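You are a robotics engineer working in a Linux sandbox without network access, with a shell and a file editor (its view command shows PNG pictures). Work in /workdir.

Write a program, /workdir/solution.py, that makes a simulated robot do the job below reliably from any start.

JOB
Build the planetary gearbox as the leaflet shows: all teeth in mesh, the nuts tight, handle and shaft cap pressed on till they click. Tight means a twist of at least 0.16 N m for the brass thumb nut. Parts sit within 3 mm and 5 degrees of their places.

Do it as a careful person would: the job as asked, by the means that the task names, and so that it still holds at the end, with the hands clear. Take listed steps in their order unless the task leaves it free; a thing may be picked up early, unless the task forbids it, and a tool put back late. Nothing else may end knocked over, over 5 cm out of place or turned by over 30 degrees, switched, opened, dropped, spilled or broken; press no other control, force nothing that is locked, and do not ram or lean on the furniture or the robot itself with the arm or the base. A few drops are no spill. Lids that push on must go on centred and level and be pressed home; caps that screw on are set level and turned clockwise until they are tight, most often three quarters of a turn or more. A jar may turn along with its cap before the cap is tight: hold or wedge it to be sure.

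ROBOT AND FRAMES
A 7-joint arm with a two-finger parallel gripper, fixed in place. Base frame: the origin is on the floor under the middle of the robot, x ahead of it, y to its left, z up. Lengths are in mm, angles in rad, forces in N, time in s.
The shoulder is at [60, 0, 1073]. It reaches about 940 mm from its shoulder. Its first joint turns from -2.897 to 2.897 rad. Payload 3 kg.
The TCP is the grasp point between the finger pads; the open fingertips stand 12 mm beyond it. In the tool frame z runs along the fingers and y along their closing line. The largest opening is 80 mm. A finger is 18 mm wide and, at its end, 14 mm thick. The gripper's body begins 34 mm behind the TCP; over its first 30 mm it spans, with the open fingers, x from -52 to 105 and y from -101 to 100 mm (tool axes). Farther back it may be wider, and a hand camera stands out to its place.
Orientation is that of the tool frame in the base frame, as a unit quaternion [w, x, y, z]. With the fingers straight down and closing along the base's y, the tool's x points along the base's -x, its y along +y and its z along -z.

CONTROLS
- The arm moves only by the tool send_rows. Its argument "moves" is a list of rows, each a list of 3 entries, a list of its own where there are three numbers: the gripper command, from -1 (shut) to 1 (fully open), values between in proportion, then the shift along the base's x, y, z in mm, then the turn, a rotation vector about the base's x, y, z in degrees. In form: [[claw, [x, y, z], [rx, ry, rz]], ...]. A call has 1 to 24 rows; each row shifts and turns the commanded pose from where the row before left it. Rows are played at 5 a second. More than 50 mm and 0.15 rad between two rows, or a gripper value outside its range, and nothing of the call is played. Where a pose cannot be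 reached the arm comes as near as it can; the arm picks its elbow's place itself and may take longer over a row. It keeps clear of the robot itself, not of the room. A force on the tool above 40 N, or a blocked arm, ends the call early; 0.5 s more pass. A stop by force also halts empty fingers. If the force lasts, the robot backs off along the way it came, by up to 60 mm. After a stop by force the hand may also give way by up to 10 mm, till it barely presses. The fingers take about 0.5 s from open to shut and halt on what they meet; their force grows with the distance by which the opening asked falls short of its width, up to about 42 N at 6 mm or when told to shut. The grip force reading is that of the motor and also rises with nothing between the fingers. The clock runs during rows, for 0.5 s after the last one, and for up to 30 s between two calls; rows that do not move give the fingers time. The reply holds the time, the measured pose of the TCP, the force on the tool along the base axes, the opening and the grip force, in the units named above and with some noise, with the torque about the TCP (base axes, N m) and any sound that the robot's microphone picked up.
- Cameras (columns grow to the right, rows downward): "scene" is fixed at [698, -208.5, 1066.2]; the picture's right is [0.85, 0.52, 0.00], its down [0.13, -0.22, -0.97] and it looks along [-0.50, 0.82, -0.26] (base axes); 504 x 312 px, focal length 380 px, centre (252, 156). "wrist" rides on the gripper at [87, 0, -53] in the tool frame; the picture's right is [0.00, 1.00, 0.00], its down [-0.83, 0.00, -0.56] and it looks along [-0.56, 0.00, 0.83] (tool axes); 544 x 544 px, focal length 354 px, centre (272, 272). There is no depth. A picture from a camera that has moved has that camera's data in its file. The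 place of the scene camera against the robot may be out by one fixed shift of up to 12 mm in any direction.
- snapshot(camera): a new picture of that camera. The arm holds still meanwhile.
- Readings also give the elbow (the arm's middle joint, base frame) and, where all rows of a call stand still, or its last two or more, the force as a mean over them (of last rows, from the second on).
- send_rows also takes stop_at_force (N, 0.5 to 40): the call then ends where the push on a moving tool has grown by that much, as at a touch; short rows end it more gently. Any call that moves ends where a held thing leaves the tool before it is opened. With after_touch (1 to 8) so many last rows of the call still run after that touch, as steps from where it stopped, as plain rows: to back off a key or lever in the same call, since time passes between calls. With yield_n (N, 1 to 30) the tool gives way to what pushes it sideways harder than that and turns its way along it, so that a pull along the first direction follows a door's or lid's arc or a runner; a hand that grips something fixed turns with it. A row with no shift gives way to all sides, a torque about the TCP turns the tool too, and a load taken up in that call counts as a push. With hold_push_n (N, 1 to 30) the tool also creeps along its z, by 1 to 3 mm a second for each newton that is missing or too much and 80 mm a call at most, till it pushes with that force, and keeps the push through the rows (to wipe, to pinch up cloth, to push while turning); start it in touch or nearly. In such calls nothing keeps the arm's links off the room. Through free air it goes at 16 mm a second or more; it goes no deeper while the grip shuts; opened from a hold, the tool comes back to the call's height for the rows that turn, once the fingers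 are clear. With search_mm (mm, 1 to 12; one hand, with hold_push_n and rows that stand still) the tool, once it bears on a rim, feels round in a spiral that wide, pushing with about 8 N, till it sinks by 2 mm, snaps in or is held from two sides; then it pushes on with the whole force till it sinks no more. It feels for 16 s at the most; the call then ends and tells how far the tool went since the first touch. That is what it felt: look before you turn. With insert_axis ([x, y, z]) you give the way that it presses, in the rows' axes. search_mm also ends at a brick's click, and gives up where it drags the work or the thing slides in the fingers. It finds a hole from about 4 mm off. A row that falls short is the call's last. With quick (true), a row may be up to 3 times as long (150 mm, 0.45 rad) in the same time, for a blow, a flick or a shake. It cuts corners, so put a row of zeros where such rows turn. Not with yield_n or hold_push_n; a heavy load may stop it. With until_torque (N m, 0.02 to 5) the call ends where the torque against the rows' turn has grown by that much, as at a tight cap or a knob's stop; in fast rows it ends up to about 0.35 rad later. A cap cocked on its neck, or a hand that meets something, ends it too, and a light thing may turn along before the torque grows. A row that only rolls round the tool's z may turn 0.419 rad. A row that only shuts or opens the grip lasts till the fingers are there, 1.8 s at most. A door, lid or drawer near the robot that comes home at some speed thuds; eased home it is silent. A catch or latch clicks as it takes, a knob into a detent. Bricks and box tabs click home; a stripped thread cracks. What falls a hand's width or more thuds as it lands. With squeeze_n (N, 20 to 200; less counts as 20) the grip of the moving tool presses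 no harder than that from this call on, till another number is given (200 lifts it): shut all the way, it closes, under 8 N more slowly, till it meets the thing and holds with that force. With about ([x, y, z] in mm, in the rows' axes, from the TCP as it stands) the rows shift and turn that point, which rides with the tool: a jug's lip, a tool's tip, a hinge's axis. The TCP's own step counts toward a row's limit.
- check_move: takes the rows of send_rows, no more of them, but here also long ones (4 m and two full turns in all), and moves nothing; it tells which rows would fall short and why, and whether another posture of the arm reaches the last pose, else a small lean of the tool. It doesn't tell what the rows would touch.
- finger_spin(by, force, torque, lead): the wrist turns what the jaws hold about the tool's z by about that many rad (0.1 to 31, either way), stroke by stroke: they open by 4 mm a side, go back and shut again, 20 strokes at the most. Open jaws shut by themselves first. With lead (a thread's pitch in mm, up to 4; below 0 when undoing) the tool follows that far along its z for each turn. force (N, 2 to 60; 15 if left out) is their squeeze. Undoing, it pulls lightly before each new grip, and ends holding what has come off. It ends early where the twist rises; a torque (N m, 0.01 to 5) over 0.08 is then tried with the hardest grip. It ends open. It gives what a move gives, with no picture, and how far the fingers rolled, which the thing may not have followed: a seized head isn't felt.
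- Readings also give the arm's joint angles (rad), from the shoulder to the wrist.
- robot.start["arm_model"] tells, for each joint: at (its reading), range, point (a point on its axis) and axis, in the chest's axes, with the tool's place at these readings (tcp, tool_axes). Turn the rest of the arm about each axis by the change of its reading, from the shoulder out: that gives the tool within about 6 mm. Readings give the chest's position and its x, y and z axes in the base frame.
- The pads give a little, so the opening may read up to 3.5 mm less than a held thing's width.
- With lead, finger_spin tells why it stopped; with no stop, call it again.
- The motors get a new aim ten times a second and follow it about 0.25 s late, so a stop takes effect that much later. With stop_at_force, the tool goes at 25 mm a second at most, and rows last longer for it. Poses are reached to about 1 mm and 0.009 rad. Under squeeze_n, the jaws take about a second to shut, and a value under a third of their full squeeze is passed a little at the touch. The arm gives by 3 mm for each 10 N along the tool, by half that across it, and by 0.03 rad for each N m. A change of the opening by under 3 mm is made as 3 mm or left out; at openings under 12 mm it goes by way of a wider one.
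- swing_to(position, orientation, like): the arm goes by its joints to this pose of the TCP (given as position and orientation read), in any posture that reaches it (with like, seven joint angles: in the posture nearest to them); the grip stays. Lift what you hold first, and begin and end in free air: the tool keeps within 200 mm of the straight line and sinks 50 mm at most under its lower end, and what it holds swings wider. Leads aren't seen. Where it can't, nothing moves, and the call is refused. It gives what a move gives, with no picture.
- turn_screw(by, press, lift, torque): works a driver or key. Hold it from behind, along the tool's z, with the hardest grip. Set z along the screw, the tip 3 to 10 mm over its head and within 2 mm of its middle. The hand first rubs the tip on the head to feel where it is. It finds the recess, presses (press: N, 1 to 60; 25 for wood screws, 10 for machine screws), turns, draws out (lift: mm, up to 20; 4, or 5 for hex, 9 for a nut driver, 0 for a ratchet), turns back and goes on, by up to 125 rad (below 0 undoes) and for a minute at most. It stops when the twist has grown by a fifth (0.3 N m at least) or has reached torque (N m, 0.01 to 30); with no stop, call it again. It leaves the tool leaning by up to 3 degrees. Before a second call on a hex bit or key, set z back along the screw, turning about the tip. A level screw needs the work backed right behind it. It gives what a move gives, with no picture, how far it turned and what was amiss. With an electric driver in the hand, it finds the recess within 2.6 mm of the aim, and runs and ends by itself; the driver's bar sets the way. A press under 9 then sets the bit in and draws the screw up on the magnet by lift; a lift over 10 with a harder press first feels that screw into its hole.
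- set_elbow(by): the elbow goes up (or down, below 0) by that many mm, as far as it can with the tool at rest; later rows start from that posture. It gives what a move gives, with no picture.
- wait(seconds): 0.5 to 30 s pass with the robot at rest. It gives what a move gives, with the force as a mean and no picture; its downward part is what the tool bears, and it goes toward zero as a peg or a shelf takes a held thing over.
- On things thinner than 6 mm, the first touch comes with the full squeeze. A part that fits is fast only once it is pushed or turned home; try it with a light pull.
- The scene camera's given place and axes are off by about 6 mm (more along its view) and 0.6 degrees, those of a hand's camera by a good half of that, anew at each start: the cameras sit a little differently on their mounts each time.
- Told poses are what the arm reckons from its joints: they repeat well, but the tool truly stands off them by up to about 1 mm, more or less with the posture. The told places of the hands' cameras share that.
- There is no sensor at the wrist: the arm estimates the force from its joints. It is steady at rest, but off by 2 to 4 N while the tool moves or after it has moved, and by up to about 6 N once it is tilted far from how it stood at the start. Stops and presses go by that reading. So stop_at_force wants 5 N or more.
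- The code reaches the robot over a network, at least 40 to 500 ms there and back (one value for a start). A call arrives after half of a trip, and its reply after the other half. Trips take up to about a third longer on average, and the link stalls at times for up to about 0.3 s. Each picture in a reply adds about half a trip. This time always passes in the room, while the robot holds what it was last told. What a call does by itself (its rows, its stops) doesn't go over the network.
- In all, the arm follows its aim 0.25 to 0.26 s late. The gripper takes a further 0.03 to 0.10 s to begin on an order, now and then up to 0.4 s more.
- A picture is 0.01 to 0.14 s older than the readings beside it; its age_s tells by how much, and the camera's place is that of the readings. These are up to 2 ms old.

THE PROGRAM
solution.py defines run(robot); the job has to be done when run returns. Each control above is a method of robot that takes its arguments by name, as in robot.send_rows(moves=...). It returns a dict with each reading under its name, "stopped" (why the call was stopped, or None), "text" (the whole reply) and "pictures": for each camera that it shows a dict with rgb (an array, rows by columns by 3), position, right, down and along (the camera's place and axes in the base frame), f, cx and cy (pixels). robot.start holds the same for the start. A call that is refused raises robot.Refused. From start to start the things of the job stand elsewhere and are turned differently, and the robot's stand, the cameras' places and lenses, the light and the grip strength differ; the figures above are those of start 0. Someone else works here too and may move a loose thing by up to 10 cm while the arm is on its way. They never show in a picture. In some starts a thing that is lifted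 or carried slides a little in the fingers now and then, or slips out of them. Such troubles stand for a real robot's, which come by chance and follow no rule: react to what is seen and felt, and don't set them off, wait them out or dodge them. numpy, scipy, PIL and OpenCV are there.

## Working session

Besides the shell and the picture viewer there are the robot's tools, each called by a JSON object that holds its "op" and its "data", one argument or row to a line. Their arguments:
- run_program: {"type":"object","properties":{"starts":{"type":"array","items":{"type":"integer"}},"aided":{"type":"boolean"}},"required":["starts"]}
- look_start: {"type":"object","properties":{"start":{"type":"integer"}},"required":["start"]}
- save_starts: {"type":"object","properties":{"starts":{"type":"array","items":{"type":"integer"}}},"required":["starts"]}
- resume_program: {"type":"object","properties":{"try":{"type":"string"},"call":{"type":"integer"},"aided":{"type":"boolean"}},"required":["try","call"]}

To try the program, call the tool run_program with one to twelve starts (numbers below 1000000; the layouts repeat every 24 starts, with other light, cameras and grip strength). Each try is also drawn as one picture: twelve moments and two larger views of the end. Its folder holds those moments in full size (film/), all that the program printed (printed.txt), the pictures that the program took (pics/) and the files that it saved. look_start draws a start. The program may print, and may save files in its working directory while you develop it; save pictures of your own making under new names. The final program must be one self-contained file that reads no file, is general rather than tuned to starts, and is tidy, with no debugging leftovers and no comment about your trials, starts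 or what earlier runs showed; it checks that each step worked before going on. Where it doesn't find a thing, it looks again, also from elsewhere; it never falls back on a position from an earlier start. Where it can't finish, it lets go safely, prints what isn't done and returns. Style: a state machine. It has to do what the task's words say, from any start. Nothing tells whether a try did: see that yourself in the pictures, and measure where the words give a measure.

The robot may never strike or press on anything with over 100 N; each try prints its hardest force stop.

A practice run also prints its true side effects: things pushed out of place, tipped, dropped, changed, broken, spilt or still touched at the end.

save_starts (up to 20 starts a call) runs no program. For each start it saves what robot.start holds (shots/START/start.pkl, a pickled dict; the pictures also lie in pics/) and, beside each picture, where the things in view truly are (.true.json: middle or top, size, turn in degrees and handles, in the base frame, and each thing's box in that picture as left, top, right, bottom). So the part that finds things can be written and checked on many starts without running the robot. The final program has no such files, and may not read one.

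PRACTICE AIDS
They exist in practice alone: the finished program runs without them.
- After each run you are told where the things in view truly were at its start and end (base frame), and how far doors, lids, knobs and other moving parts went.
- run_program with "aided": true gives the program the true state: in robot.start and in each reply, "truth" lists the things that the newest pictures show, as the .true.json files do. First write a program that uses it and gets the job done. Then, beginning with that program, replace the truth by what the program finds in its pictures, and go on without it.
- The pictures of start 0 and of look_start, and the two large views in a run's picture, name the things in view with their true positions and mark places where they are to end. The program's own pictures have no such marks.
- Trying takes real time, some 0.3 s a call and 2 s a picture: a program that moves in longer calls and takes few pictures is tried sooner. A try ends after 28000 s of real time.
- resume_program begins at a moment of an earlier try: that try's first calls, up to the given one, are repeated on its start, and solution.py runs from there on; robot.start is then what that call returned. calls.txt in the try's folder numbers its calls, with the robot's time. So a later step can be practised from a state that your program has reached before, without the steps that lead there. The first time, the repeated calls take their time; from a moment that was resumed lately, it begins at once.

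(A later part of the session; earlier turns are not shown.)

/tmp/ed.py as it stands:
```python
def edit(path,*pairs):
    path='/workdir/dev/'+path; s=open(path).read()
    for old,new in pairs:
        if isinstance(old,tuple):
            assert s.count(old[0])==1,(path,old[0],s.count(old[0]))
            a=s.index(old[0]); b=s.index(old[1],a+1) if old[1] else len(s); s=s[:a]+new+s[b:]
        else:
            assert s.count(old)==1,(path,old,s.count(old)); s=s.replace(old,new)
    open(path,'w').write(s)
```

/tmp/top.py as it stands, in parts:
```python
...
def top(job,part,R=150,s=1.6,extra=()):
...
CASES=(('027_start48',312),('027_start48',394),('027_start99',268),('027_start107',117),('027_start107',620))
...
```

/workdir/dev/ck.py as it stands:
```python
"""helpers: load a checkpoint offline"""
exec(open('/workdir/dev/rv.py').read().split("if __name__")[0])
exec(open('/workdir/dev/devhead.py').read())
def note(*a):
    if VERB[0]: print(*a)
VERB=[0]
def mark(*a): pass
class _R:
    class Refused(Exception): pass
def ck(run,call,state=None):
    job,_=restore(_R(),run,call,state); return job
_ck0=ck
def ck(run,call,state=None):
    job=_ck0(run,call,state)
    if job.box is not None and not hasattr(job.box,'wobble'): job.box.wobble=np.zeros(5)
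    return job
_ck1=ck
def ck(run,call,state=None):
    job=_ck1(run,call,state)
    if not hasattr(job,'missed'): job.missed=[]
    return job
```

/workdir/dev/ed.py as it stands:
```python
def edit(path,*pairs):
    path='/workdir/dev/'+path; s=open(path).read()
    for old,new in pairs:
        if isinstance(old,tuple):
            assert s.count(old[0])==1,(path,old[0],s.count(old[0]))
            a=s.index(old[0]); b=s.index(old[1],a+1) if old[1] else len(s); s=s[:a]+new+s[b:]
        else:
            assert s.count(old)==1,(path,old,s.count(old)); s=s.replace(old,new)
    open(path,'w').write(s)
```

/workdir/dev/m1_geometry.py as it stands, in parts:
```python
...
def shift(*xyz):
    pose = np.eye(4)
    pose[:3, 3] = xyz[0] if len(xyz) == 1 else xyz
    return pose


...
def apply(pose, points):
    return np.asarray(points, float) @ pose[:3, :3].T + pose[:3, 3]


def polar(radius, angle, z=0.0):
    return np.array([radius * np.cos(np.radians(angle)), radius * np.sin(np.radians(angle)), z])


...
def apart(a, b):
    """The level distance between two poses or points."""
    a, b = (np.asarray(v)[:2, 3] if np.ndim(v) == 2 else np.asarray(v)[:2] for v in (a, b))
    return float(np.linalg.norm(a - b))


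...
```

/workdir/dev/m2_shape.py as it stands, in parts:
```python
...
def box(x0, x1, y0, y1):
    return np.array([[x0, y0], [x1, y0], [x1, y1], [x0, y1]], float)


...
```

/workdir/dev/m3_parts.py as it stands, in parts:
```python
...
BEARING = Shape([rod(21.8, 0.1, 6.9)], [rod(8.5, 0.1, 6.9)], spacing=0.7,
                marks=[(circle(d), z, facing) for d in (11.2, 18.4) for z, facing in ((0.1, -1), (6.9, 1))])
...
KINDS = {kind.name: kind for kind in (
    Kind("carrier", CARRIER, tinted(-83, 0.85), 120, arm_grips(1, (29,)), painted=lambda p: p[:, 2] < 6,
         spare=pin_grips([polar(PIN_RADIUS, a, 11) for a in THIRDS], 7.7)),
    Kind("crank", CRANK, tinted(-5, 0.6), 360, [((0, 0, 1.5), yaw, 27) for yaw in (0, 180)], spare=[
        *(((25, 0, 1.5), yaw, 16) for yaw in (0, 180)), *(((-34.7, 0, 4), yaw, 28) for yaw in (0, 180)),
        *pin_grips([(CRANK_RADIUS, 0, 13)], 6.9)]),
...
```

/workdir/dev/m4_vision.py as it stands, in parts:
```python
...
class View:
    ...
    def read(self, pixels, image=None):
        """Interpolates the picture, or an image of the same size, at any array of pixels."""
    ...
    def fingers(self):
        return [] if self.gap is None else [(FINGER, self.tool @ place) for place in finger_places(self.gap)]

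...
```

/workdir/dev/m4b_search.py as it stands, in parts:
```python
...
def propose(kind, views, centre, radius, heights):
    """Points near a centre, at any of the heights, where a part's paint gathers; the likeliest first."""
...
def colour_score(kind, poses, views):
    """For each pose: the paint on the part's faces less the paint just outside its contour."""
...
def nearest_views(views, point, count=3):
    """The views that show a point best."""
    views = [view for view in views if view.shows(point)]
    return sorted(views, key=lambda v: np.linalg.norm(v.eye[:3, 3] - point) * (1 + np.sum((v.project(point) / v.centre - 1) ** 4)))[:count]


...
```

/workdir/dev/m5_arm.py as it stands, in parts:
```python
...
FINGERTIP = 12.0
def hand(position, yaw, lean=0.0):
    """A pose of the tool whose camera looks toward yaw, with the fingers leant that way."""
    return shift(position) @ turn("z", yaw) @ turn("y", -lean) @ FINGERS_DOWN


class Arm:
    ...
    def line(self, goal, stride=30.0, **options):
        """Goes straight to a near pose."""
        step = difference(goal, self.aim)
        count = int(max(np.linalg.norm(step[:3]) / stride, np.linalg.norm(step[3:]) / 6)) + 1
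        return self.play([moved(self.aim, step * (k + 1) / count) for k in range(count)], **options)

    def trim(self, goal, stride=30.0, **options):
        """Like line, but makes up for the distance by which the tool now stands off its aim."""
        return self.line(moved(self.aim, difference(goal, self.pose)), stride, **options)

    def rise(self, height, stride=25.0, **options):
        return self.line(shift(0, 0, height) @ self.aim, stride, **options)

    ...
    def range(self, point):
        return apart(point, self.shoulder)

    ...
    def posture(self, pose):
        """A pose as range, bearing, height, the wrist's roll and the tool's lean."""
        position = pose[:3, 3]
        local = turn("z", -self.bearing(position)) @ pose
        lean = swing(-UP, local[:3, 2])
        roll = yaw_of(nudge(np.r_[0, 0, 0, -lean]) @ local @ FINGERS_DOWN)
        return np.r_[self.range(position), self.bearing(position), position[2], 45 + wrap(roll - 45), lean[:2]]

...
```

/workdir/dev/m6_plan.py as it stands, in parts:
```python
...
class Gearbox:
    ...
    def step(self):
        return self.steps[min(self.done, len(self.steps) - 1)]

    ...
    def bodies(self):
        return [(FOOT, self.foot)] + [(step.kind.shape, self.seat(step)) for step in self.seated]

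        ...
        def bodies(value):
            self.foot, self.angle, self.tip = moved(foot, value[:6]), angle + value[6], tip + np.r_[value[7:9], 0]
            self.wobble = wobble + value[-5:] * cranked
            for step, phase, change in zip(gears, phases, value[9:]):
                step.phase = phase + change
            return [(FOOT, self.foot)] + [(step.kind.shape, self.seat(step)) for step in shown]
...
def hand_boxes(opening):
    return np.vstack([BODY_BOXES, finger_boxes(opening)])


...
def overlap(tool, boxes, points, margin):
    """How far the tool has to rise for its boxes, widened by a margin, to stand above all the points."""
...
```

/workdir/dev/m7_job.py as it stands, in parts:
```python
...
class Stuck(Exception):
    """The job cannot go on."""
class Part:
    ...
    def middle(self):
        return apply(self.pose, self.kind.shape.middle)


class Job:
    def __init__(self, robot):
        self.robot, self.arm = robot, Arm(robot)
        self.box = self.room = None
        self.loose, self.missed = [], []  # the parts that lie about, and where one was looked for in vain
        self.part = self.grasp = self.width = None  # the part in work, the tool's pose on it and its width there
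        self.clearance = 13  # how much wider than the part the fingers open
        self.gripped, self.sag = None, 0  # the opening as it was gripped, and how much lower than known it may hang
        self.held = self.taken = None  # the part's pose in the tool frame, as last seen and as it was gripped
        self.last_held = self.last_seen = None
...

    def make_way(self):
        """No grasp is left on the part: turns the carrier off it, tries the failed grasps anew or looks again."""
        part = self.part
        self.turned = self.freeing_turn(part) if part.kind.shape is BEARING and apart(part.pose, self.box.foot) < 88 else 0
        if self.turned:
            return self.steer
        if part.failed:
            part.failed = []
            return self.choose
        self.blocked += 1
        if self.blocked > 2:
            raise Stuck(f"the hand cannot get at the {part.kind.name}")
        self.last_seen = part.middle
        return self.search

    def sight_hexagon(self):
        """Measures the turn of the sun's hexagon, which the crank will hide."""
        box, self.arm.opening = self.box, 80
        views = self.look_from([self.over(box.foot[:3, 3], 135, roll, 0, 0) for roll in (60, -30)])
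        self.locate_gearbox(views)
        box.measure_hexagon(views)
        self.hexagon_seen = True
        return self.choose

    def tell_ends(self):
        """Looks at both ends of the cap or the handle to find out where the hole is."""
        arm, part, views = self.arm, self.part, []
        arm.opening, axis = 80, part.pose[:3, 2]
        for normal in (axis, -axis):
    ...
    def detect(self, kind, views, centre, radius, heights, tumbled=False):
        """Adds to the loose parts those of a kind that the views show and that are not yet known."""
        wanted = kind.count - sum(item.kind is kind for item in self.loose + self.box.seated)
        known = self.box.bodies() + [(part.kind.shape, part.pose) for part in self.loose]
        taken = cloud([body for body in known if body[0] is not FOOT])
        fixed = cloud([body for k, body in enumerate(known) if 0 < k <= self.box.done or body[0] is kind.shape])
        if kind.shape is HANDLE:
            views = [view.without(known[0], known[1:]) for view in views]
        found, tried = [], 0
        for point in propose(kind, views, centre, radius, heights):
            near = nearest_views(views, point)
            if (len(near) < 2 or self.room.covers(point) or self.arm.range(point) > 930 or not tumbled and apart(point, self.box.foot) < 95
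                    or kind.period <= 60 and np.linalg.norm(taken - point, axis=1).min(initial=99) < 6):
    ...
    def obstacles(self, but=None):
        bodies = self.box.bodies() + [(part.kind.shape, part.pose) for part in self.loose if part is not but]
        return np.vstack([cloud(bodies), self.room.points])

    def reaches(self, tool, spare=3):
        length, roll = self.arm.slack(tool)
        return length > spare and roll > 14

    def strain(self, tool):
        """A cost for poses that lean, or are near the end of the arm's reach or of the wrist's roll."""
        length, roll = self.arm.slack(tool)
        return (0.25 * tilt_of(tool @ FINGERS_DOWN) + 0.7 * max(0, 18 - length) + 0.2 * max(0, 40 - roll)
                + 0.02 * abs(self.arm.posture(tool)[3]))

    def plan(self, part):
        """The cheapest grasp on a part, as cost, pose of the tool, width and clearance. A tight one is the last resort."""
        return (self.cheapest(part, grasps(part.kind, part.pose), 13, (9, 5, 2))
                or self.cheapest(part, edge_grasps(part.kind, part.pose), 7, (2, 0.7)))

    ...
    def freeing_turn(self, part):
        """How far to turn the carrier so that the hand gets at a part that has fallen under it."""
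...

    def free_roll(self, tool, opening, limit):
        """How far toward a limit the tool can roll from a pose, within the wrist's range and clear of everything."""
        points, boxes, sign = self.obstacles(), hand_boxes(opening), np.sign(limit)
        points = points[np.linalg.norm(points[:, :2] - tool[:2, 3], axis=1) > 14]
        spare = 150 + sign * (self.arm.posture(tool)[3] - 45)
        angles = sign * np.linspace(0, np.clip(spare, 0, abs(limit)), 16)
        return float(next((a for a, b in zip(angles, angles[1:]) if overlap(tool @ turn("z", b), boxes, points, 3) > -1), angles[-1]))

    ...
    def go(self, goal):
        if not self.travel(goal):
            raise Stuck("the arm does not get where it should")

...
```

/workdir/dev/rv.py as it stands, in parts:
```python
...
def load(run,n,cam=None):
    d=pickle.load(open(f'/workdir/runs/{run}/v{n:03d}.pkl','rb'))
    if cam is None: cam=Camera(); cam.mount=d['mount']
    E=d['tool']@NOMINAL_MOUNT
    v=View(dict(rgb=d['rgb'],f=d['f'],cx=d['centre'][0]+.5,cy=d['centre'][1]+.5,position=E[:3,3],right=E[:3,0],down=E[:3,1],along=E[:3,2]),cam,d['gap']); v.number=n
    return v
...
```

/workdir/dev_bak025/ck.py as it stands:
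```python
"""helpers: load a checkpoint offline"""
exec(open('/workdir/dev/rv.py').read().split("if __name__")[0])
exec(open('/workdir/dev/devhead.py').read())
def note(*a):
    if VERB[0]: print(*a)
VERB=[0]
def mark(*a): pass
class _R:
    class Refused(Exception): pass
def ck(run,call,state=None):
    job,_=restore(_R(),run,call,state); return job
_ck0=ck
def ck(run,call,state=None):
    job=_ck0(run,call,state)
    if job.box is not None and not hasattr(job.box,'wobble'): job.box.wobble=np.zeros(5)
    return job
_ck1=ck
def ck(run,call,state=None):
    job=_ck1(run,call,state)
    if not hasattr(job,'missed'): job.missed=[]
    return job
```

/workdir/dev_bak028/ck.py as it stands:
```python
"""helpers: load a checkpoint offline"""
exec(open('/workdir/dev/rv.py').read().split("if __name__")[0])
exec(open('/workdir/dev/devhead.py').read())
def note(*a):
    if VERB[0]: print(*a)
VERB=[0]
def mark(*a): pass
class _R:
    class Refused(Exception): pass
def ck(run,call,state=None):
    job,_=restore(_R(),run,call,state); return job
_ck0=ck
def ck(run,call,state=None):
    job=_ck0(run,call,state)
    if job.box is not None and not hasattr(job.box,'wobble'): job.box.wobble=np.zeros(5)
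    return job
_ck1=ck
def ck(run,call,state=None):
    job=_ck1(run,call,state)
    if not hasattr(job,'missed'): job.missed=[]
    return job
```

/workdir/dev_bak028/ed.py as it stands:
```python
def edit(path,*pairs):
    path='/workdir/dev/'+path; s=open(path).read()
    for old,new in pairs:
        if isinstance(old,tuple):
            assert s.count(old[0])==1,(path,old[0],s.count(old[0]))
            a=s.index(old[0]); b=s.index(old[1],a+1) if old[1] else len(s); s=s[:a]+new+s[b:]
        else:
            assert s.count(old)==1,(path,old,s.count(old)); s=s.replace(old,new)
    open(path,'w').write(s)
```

View /workdir/pics/a.png

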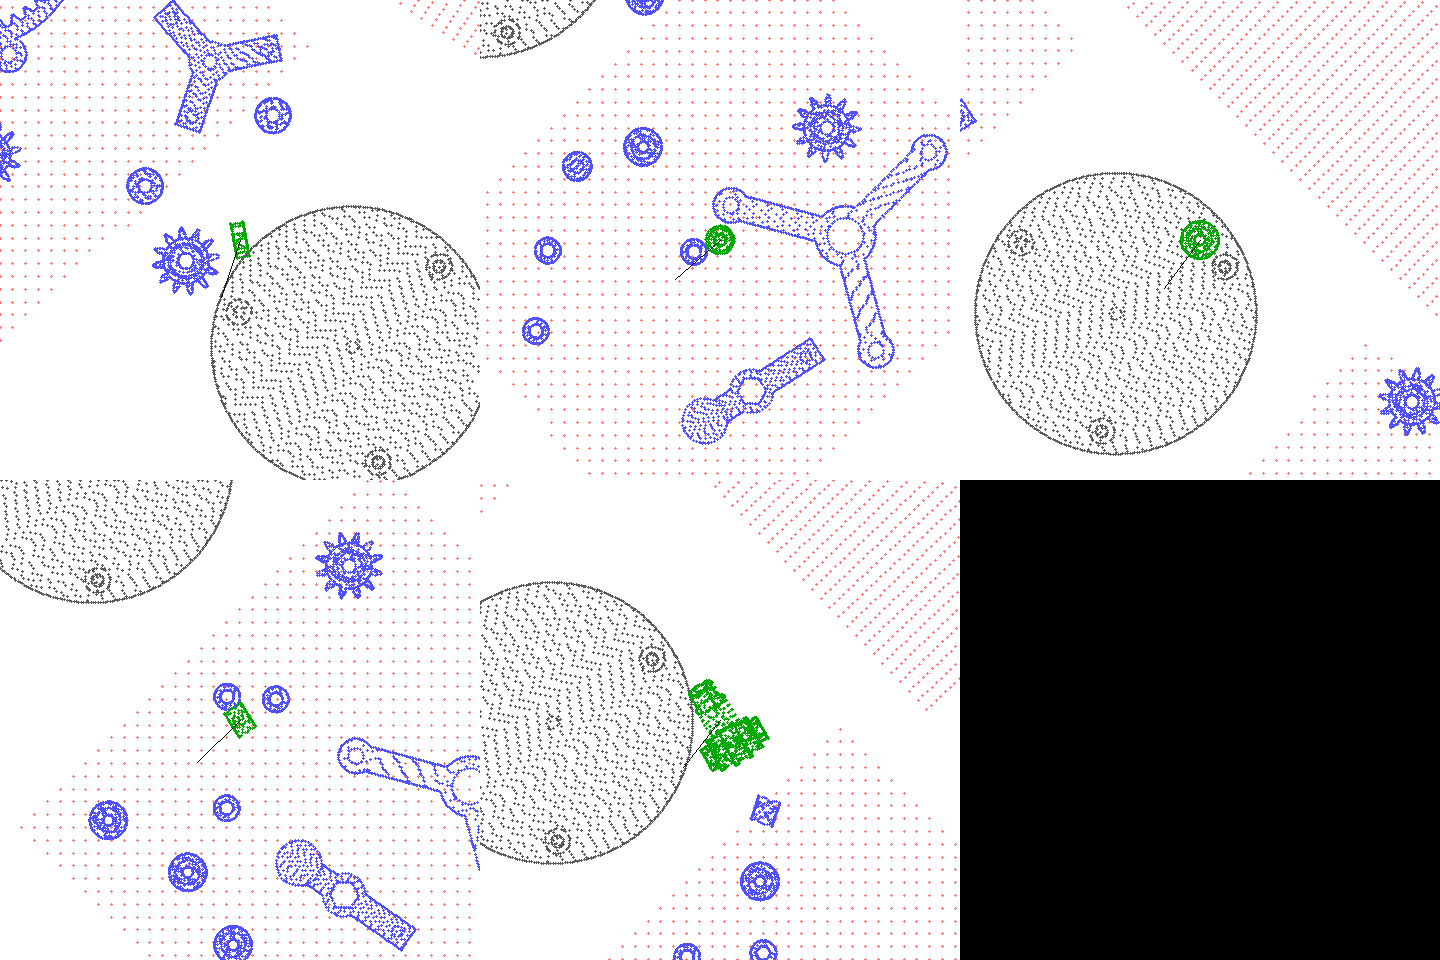

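```bash
cd /workdir; python dev/lg.py 027_start101 560 600 | cut -c1-200 | head -80; cat dev/m4_vision.py | sed -n 1,150p
```

```text
===== take nut 1163.3 call 561
===== carry nut 1166.0 call 563
wait {'seconds': 2} t1172.7 p[268.6, 650.4, 839.8] F[0.5, -2.2, 1.9] T[-0.06, 0.14, 0.1] gap51.8 q7 -1.03 mean force: [0.56, -2.14, 2.08]
TESTDROP nut from foot 158
TRUTH dropped nut [([226.0, 655.0, 754.0], 180)]
DROPPED
===== search nut 1172.7 call 566
SETBACK it cannot be found
VIEW 149
VIEW 150
VIEW 151
BOX [-0. 0.01 0.22 0. 0.01 -0.01 0. 0. 0. ] [0.83] angle 60.0 tip [0. 0. 0.]
 seen nut [376.6 566.4 819.99] 0.25 (array([374.02, 567.32, 818.83]), 0, np.True_)
 seen nut [334.6 578.4 819.99] 0.36 (array([344.69, 584.26, 820.06]), 101, np.True_)
 seen nut [398.6 570.4 771.99] 0.35 (array([406.85, 574.71, 752.62]), 0, np.False_)
 seen nut [308.6 558.4 819.99] 0.27 (array([309.57, 557.74, 807.96]), 42, np.True_)
 seen nut [332.6 550.4 795.99] 0.14 (array([340.63, 548.7 , 778.18]), 0, np.True_)
 seen nut [320.6 564.4 807.99] 0.28 (array([324.1 , 554.82, 812.88]), 133, np.True_)
 seen nut [308.6 592.4 807.99] 0.25 (array([315.15, 585.78, 793.17]), 58, np.True_)
DETECT nut [(array([344.69, 584.26, 820.06]), 101)]
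===== choose nut 1184.0 call 572
PLAN nut 13 ((123.5), array([641.06, 64.36, 822.24, -22.9 , -8.95, -21.19]))
===== approach nut 1184.0 call 572
VIEW 152
RESIGHT [ 0.39 -1.84 2.16 -2.92 3.53 1.4 ] 0.29 [-0.]
===== search nut 1214.2 call 574
SETBACK it cannot be found
VIEW 153
VIEW 154
VIEW 155
BOX [-0.04 -0.06 0.11 0. 0. -0.04 0. 0. 0. ] [0.87] angle 60.0 tip [0. 0. 0.]
 seen nut [353.96 560.08 819.99] 0.26 (array([358.88, 566.59, 822.25]), 108, np.True_)
 seen nut [327.96 540.08 819.99] 0.25 (array([324.42, 541.9 , 812.03]), 54, np.True_)
 seen nut [325.96 576.08 807.99] 0.05 (array([334.78, 582.54, 808.44]), 90, np.True_)
 seen nut [243.96 550.08 759.99] 0.0 False
 seen nut [245.96 550.08 759.99] 0.0 False
 seen nut [339.96 504.08 819.99] 0.21 (array([350.8 , 506.13, 817.93]), 90, np.True_)
 seen nut [257.96 608.08 819.99] 0.20 (array([250.94, 614.66, 797.6 ]), 0, np.False_)
DETECT nut []
VIEW 156
VIEW 157
VIEW 158
BOX [-0. 0. 0.11 0. 0. 0. 0. 0. 0. ] [0.87] angle 60.0 tip [0. 0. 0.]
 seen nut [ 99.96 512.08 783.99] 0.26 (array([ 94.42, 508.13, 773.93]), 35, np.True_)
 seen nut [327.96 540.08 819.99] 0.22 (array([324.14, 542.22, 812.65]), 54, np.True_)
 seen nut [151.96 514.08 819.99] 0.39 (array([141.48, 512.48, 823. ]), 133, np.False_)
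 seen nut [133.96 514.08 807.99] 0.28 (array([137.43, 508.93, 804.39]), 41, np.False_)
 seen nut [117.96 512.08 795.99] 0.36 (array([110.29, 511.62, 801.26]), 130, np.False_)
 seen nut [351.96 560.08 819.99] 0.13 (array([358.67, 566.39, 823.1 ]), 108, np.True_)
 seen nut [319.96 570.08 819.99] 0.08 (array([329.57, 577.35, 814.25]), 118, np.True_)
DETECT nut []
VIEW 159
VIEW 160
VIEW 161
VIEW 162
VIEW 163
VIEW 164
VIEW 165
VIEW 166
VIEW 167
VIEW 168
VIEW 169
VIEW 170
BOX [-0. 0. 0.11 0. 0. 0. 0. 0. 0. ] [0.87] angle 60.0 tip [0. 0. 0.]
 seen nut [-170.76 649.67 747.99] 0.27 (array([-174.11, 659.42, 743.86]), 113, np.False_)
 seen nut [-172.76 617.67 779.99] 0.32 (array([-186.56, 618.95, 776.06]), 118, np.True_)
 seen nut [-198.76 619.67 747.99] 0.39 (array([-201.69, 620.27, 729.84]), 49, np.False_)
 seen nut [-122.76 673.67 779.99] 0.25 (array([-126.84, 678.13, 780.69]), 118, np.True_)
 seen nut [-260.76 817.67 779.99] 0.0 False
 seen nut [-152.76 595.67 747.99] 0.26 (array([-154.17, 597.81, 752.68]), 121, np.True_)
 seen nut [-106.76 613.67 779.99] 0.25 (array([-113.76, 624.16, 772.18]), 116, np.True_)
DETECT nut []
VIEW 171
VIEW 172
VIEW 173
VIEW 174
VIEW 175
VIEW 176
VIEW 177
VIEW 178


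# ----------------------------------------------------------------------------------------------
# Vision: pictures of the hand camera, and poses fitted to the edges in them.
# ----------------------------------------------------------------------------------------------

GAMMA, DARK = 2.2, 3.4
NOMINAL_MOUNT = shift(86.7, 0, -53.4) @ turn("y", -34.2) @ turn("z", 90)


class Camera:
    """Where a camera truly sits on the tool, and the colour that the grey table has in it."""

    def __init__(self):
        self.mount = NOMINAL_MOUNT.copy()
        self.white = np.full(3, 128.0)


class View:
    """One picture of the hand camera, with the tool's pose, opening and load at that time."""

    def __init__(self, picture, camera, gap):
        self.rgb = np.array(picture["rgb"], np.uint8)
        self.camera, self.gap = camera, gap
        self.focal = picture["f"]
        self.centre = np.array([picture["cx"], picture["cy"]]) - 0.5
        told = shift(picture["position"])
        told[:3, :3] = Rotation.from_matrix(np.c_[picture["right"], picture["down"], picture["along"]]).as_matrix()
        self.tool = told @ inverse(NOMINAL_MOUNT)
        self.free = cv2.erode(255 - self._covered(self.fingers()), np.ones((5, 5), np.uint8), borderValue=0)
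        self.load, self.paintable = [], True

    @property
    def eye(self):
        return self.tool @ self.camera.mount

    def pixels(self, local):
        """Projects points that are given in the camera's frame."""
        return self.centre + self.focal * local[..., :2] / np.maximum(local[..., 2:], 1.0)

    def project(self, points):
        return self.pixels(apply(inverse(self.eye), points))

    def rays(self, pixels):
        flat = (np.asarray(pixels, float) - self.centre) / self.focal
        return unit(np.c_[flat, np.ones(len(flat))] @ self.eye[:3, :3].T)

    def inside(self, pixels, margin=3):
        return np.all((pixels > margin) & (pixels < np.array(self.rgb.shape[1::-1]) - 1 - margin), -1)

    def read(self, pixels, image=None):
        """Interpolates the picture, or an image of the same size, at any array of pixels."""
        image = self.rgb if image is None else image
        flat = np.asarray(pixels, np.float32).reshape(-1, 2)
        count = len(flat)
        flat = np.vstack([flat, np.zeros((1024 - count % 1024, 2), np.float32)]).reshape(-1, 1024, 2)
        values = cv2.remap(image, flat, None, cv2.INTER_LINEAR, borderMode=cv2.BORDER_REPLICATE)
        return values.reshape((-1,) + image.shape[2:])[:count].reshape(np.shape(pixels)[:-1] + image.shape[2:])

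    def contrast(self, pixels, normal):
        """How clear a step the picture has at the pixels, along the normals, from 0 to 1."""
        across, down = (self.read(pixels, image) for image in self._slopes())
        wanted = np.sum((across * normal[..., :1] + down * normal[..., 1:]) ** 2, -1)
        total = np.sum(across ** 2 + down ** 2, -1)
        return wanted ** 2 / ((total + 1e-9) * (total + 0.06 ** 2))

    def _softened(self):
        return cv2.GaussianBlur(self.rgb.astype(np.float32), (0, 0), 0.8)

    @functools.lru_cache(maxsize=4)
    def _slopes(self):
        soft = self._softened()
        scale = 0.5 * (soft + soft.mean(2, keepdims=True)) + 25
        return [cv2.Sobel(soft, cv2.CV_32F, dx, 1 - dx) / 8 / scale for dx in (1, 0)]

    @functools.lru_cache(maxsize=4)
    def light(self):
        """The picture with its values in proportion to the light."""
        return (255 * (np.arange(256, dtype=np.float32) / 255) ** GAMMA)[self.rgb]

    @functools.lru_cache(maxsize=14)
    def _colours(self):
        """Hue, saturation and brightness of each pixel, as against the table."""
        soft = self._softened()
        red, green, blue = np.log(soft / self.camera.white.astype(np.float32) + 0.06).transpose(2, 0, 1)
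        brightness = np.minimum(np.maximum(red, np.maximum(green, blue)), 0.8)
        brightness[(soft.min(2) > 225) & (self.camera.white.max() < 200)] = 1
        return np.array([np.degrees(np.arctan2(blue - green, red - green)), np.hypot(blue - green, red - green), brightness], np.float16)

    @functools.lru_cache(maxsize=40)
    def painted(self, paint):
        """How well each pixel agrees with a paint, from 0 to 255."""
        return (255 * paint(*self._colours().astype(np.float32)) * self.paintable).astype(np.uint8)

    def without(self, body, others):
        """A copy in which no paint is seen on a body, except where the other bodies may stand before it."""
        view = copy.copy(self)
        view.paintable = self._covered([body]) <= self._covered(others)
        return view

    def fingers(self):
        return [] if self.gap is None else [(FINGER, self.tool @ place) for place in finger_places(self.gap)]

    def _covered(self, bodies):
        """A mask of the pixels that the bodies cover, holes and all."""
        mask = np.zeros(self.rgb.shape[:2], np.uint8)
        for shape, pose in bodies:
            for outline, z0, z1, _ in shape.prisms:
                corners = np.vstack([np.c_[outline, np.full(len(outline), z)] for z in (z0, z1)])
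                cv2.fillConvexPoly(mask, cv2.convexHull(self.project(apply(pose, corners)).astype(np.int32)), 255)
        return mask

    def shows(self, points):
        """Tells which points are in the picture and not behind the fingers."""
        local = apply(inverse(self.eye), points)
        return (self.read(self.pixels(local), self.free) > 127) & (local[..., 2] > 20)

    def sees(self, points, bodies):
        """Tells which points (base frame) are in the picture and not hidden by any of the bodies."""
        local = apply(inverse(self.eye), points)
        seen = self.inside(self.pixels(local)) & (local[:, 2] > 20)
        for shape, pose in bodies:
            rays = unit(self.eye[:3, 3] - points[seen]) @ pose[:3, :3]
            seen[seen] = ~shape.meets(apply(inverse(pose), points[seen]), rays)
        return seen


class Outline:
    """Samples of a body's edges in one view, and the steps in the picture that lie near them."""

    STEP = 0.5

    def __init__(self, view, pose, point, tangent, reach):
        self.view, self.point, self.reach = view, point, reach
        self.start = view.project(apply(pose, point))
        along = unit(view.project(apply(pose, point + 0.1 * tangent)) - self.start)
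        self.normal = along[:, ::-1] * [1, -1]
        if reach:
            self._find_steps(along)

    @classmethod
    def of(cls, view, shape, pose, others=(), reach=5.0, most=500):
        """The outline made of those edges of a shape that the view shows. Edges seen against the shape itself weigh less."""
        sight = unit(apply(inverse(pose), view.eye[:3, 3]) - shape.point)
        first, second = np.sum(shape.first * sight, 1), np.sum(shape.second * sight, 1)
        index = np.nonzero((first * second <= 0) | (shape.sharp & (first > 0.15) & (second > 0.15)))[0]
        index = index[view.inside(view.project(apply(pose, shape.point[index])))]
        index = index[::1 + len(index) // (3 * most)]
        outside = shape.point[index] + 0.45 * unit(shape.first[index] + shape.second[index])
        index = index[view.sees(apply(pose, outside), [(shape, pose), *others, *view.fingers(), *view.load])]
```

```bash
cd /workdir; python dev/rv.py 027_start101 149 150 151 -n; cat > /tmp/e.py <<'EOF'
exec(open('/workdir/dev/ck.py').read())
run='027_start101'
job=ck(run,566,'search')
views=[load(run,n) for n in (149,150,151)]
for v in views: v.camera=job.arm.camera
kind=KINDS['nut']; centre=job.last_seen; H=job.room.table+np.arange(8,90,12)
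print(centre)
P=propose(kind,views,centre,150,H); print(np.array(P[:25]).round())
print([(p.kind.name,p.middle.round()) for p in job.loose])
EOF
python /tmp/e.py
```

```text
[268.6 650.4 839.8]
[[227. 654. 760.]
 [369. 538. 760.]
 [359. 596. 748.]
 [355. 564. 820.]
 [377. 566. 820.]
 [335. 578. 820.]
 [419. 580. 748.]
 [399. 570. 772.]
 [309. 558. 820.]
 [333. 550. 796.]
 [321. 564. 808.]
 [309. 592. 808.]
 [323. 524. 820.]
 [223. 610. 808.]
 [355. 500. 760.]]
[('bridge', array([604., 349., 758.])), ('collar', array([211., 696., 752.])), ('cap', array([465., 386., 754.])), ('nut', array([500., 323., 755.])), ('bearing', array([130., 668., 755.])), ('sleeve', array([512., 401., 755.])), ('ring', array([162., 794., 755.])), ('crank', array([511., 383., 760.])), ('sun', array([507., 454., 773.])), ('handle', array([543., 322., 760.])), ('bearing', array([286., 630., 743.])), ('nut', array([529., 300., 755.])), ('bearing', array([231., 646., 751.])), ('carrier', array([378., 570., 764.])), ('planet', array([ 56., 694., 761.])), ('sleeve', array([594., 375., 756.])), ('sleeve', array([437., 417., 755.])), ('planet', array([255., 653., 765.])), ('planet', array([159., 598., 760.]))]
```

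View /workdir/pics/a.png

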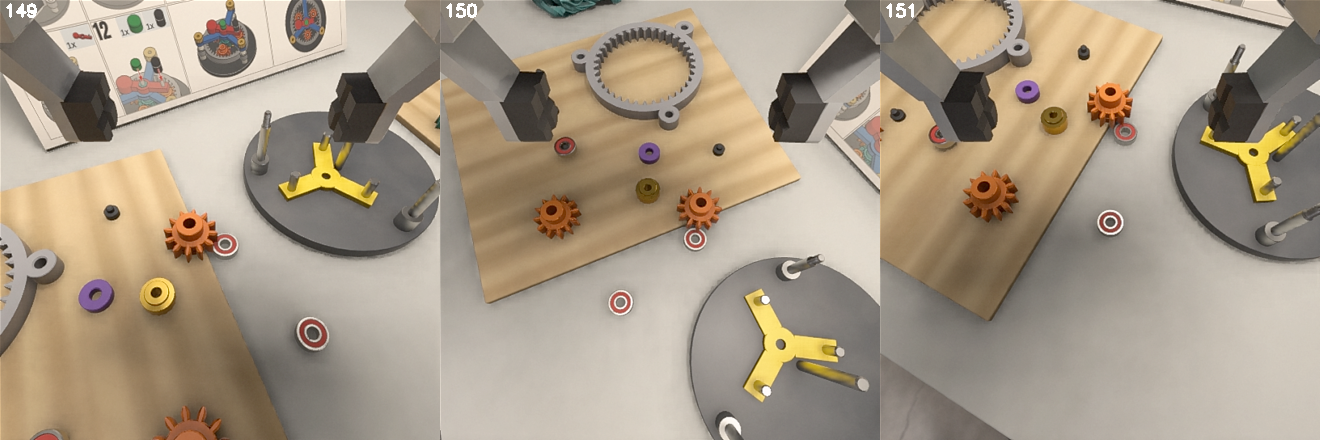

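```bash
cd /workdir; cat > /tmp/e1.py <<'EOF'
exec(open('/workdir/dev/ed.py').read())
edit('m7_job.py',
('''        known = self.box.bodies() + [(part.kind.shape, part.pose) for part in self.loose]
''','''        known = self.box.bodies() + [(part.kind.shape, part.pose) for part in self.loose if not (tumbled and is_gone(part, views))]
'''),
('''class Job:
''','''def is_gone(part, views):
    """Tells whether the views show a loose part's place without it."""
    near = nearest_views(views, part.middle)
    return len(near) > 1 and colour_score(part.kind, part.pose[None], near)[0] < 0.08


class Job:
'''),
(('''    def make_way(self):''','''    def sight_hexagon(self):'''),'''    def make_way(self):
        """No grasp is left on the part: turns the carrier off it, tries the failed grasps anew, looks again or shoves it."""
        part = self.part
        self.turned = self.freeing_turn(part) if part.kind.shape is BEARING and apart(part.pose, self.box.foot) < 88 else 0
        if self.turned:
            return self.steer
        if part.failed:
            part.failed = []
            return self.choose
        self.blocked += 1
        if self.blocked > 5:
            raise Stuck(f"the hand cannot get at the {part.kind.name}")
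        self.last_seen = part.middle
        return self.shove if self.blocked > 1 else self.search

    def shove(self):
        """Pushes a part that cannot be gripped where it lies out into the open, with the shut fingers."""
        arm, stroke = self.arm, self.shoving(self.part)
        if stroke:
            arm.opening = 0
            self.go(shift(0, 0, 45) @ stroke[0])
            if arm.trim(stroke[0], 4, stop_at_force=8):
                arm.line(stroke[1], 2, stop_at_force=10)
                self.last_seen = self.part.middle + arm.pose[:3, 3] - stroke[0][:3, 3]
            arm.rise(45, 10)
        return self.search

'''),
('''    def free_roll(self, tool, opening, limit):''','''    def shoving(self, part):
        """The tool's first and last pose in the stroke that pushes a part to where it has the most room."""
        points, own = self.obstacles(part), apply(part.pose, part.kind.shape.cloud)
        points, bottom = points[np.abs(points[:, :2] - part.middle[:2]).max(1) < 300], own[:, 2].min()
        walls, options = cKDTree(points[points[:, 2] > bottom + 2]), []
        for heading, length in itertools.product(range(0, 360, 15), (20, 35)):
            ahead = polar(1, heading)
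            gaps = [walls.query(own[::3] + way * ahead)[0] for way in np.linspace(0, length, 8)]
            if max(np.sum(gap < 1.5) for gap in gaps) > np.sum(gaps[0] < 1.5) + 3:
                continue
            behind = ((own - part.middle) @ ahead).min()
            gain = min(gaps[-1].min(), 20) + 0.1 * (self.arm.range(part.middle) - self.arm.range(part.middle + length * ahead))
            for height, side, lean in itertools.product((0.15, 0.6), range(0, 360, 90), (0, 20, -20)):
                tip = part.middle + (behind - (17 if side % 180 else 12)) * ahead
                first = hand([*tip[:2], bottom + height * np.ptp(own[:, 2]) + abs(lean) / 6], heading + side, lean) @ shift(0, 0, -FINGERTIP)
                tools = [shift(way * ahead) @ first for way in np.linspace(0, length + 3, 4)]
                if all(self.reaches(tool) for tool in tools):
                    options.append((0.3 * self.strain(first) + 4 * height - gain, tools))
        for _, tools in sorted(options, key=lambda option: option[0]):
            if overlap(tools[0], hand_boxes(0), own, 1) < 0 and all(overlap(tool, hand_boxes(0), points, 1) < 0 for tool in tools):
                return tools[0], tools[-1]
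        return None

    def free_roll(self, tool, opening, limit):'''))
EOF
python /tmp/e1.py
cat > /tmp/e.py <<'EOF'
exec(open('/tmp/top.py').read().split("if __name__")[0])
import time
ims=[]
for run,c in CASES:
    job=ck(run,c,'choose'); part=[p for p in job.loose if p.kind is job.box.step.kind][-1]
    t=time.time(); s=job.shoving(part); print(run,c,time.time()-t,s and (job.arm.posture(s[0]).round(),(s[1]-s[0])[:3,3].round()))
    ex=[]
    if s:
        tipbox=np.array([[x,y,12] for x in np.linspace(-9,9,7) for y in np.linspace(-14,14,9)])
        ex=[(apply(s[0],tipbox),(200,0,200)),(apply(s[1],tipbox),(255,160,0))]
    ims.append(top(job,part,100,2.4,ex))
    if s:
        part.pose=shift((s[1]-s[0])[:3,3]*0.9)@part.pose; part.failed=[]; p=job.plan(part); print('  then',p and p[0])
ims.append(ims[0]*0)
Image.fromarray(np.vstack([np.hstack(ims[:3]),np.hstack(ims[3:])])).save('/workdir/pics/a.png')
EOF
python /tmp/e.py
```

```text
027_start48 312 0.734285831451416 (array([665.,  72., 768.,  18.,  -6.,  19.]), array([ 0., 38.,  0.]))
  then 127.59314533955387
027_start48 394 0.5566904544830322 (array([583.,  44., 777., -29., -10., -17.]), array([ 10., -37.,   0.]))
  then 206.6275951578075
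027_start99 268 3.7603042125701904 None
027_start107 117 2.2157576084136963 (array([632.,  46., 773., -46.,  14.,  14.]), array([  0., -23.,   0.]))
  then 178.32696862614017
027_start107 620 1.181840419769287 (array([694.,  52., 778.,  98.,   0.,  -0.]), array([19., 33.,  0.]))
  then None
```

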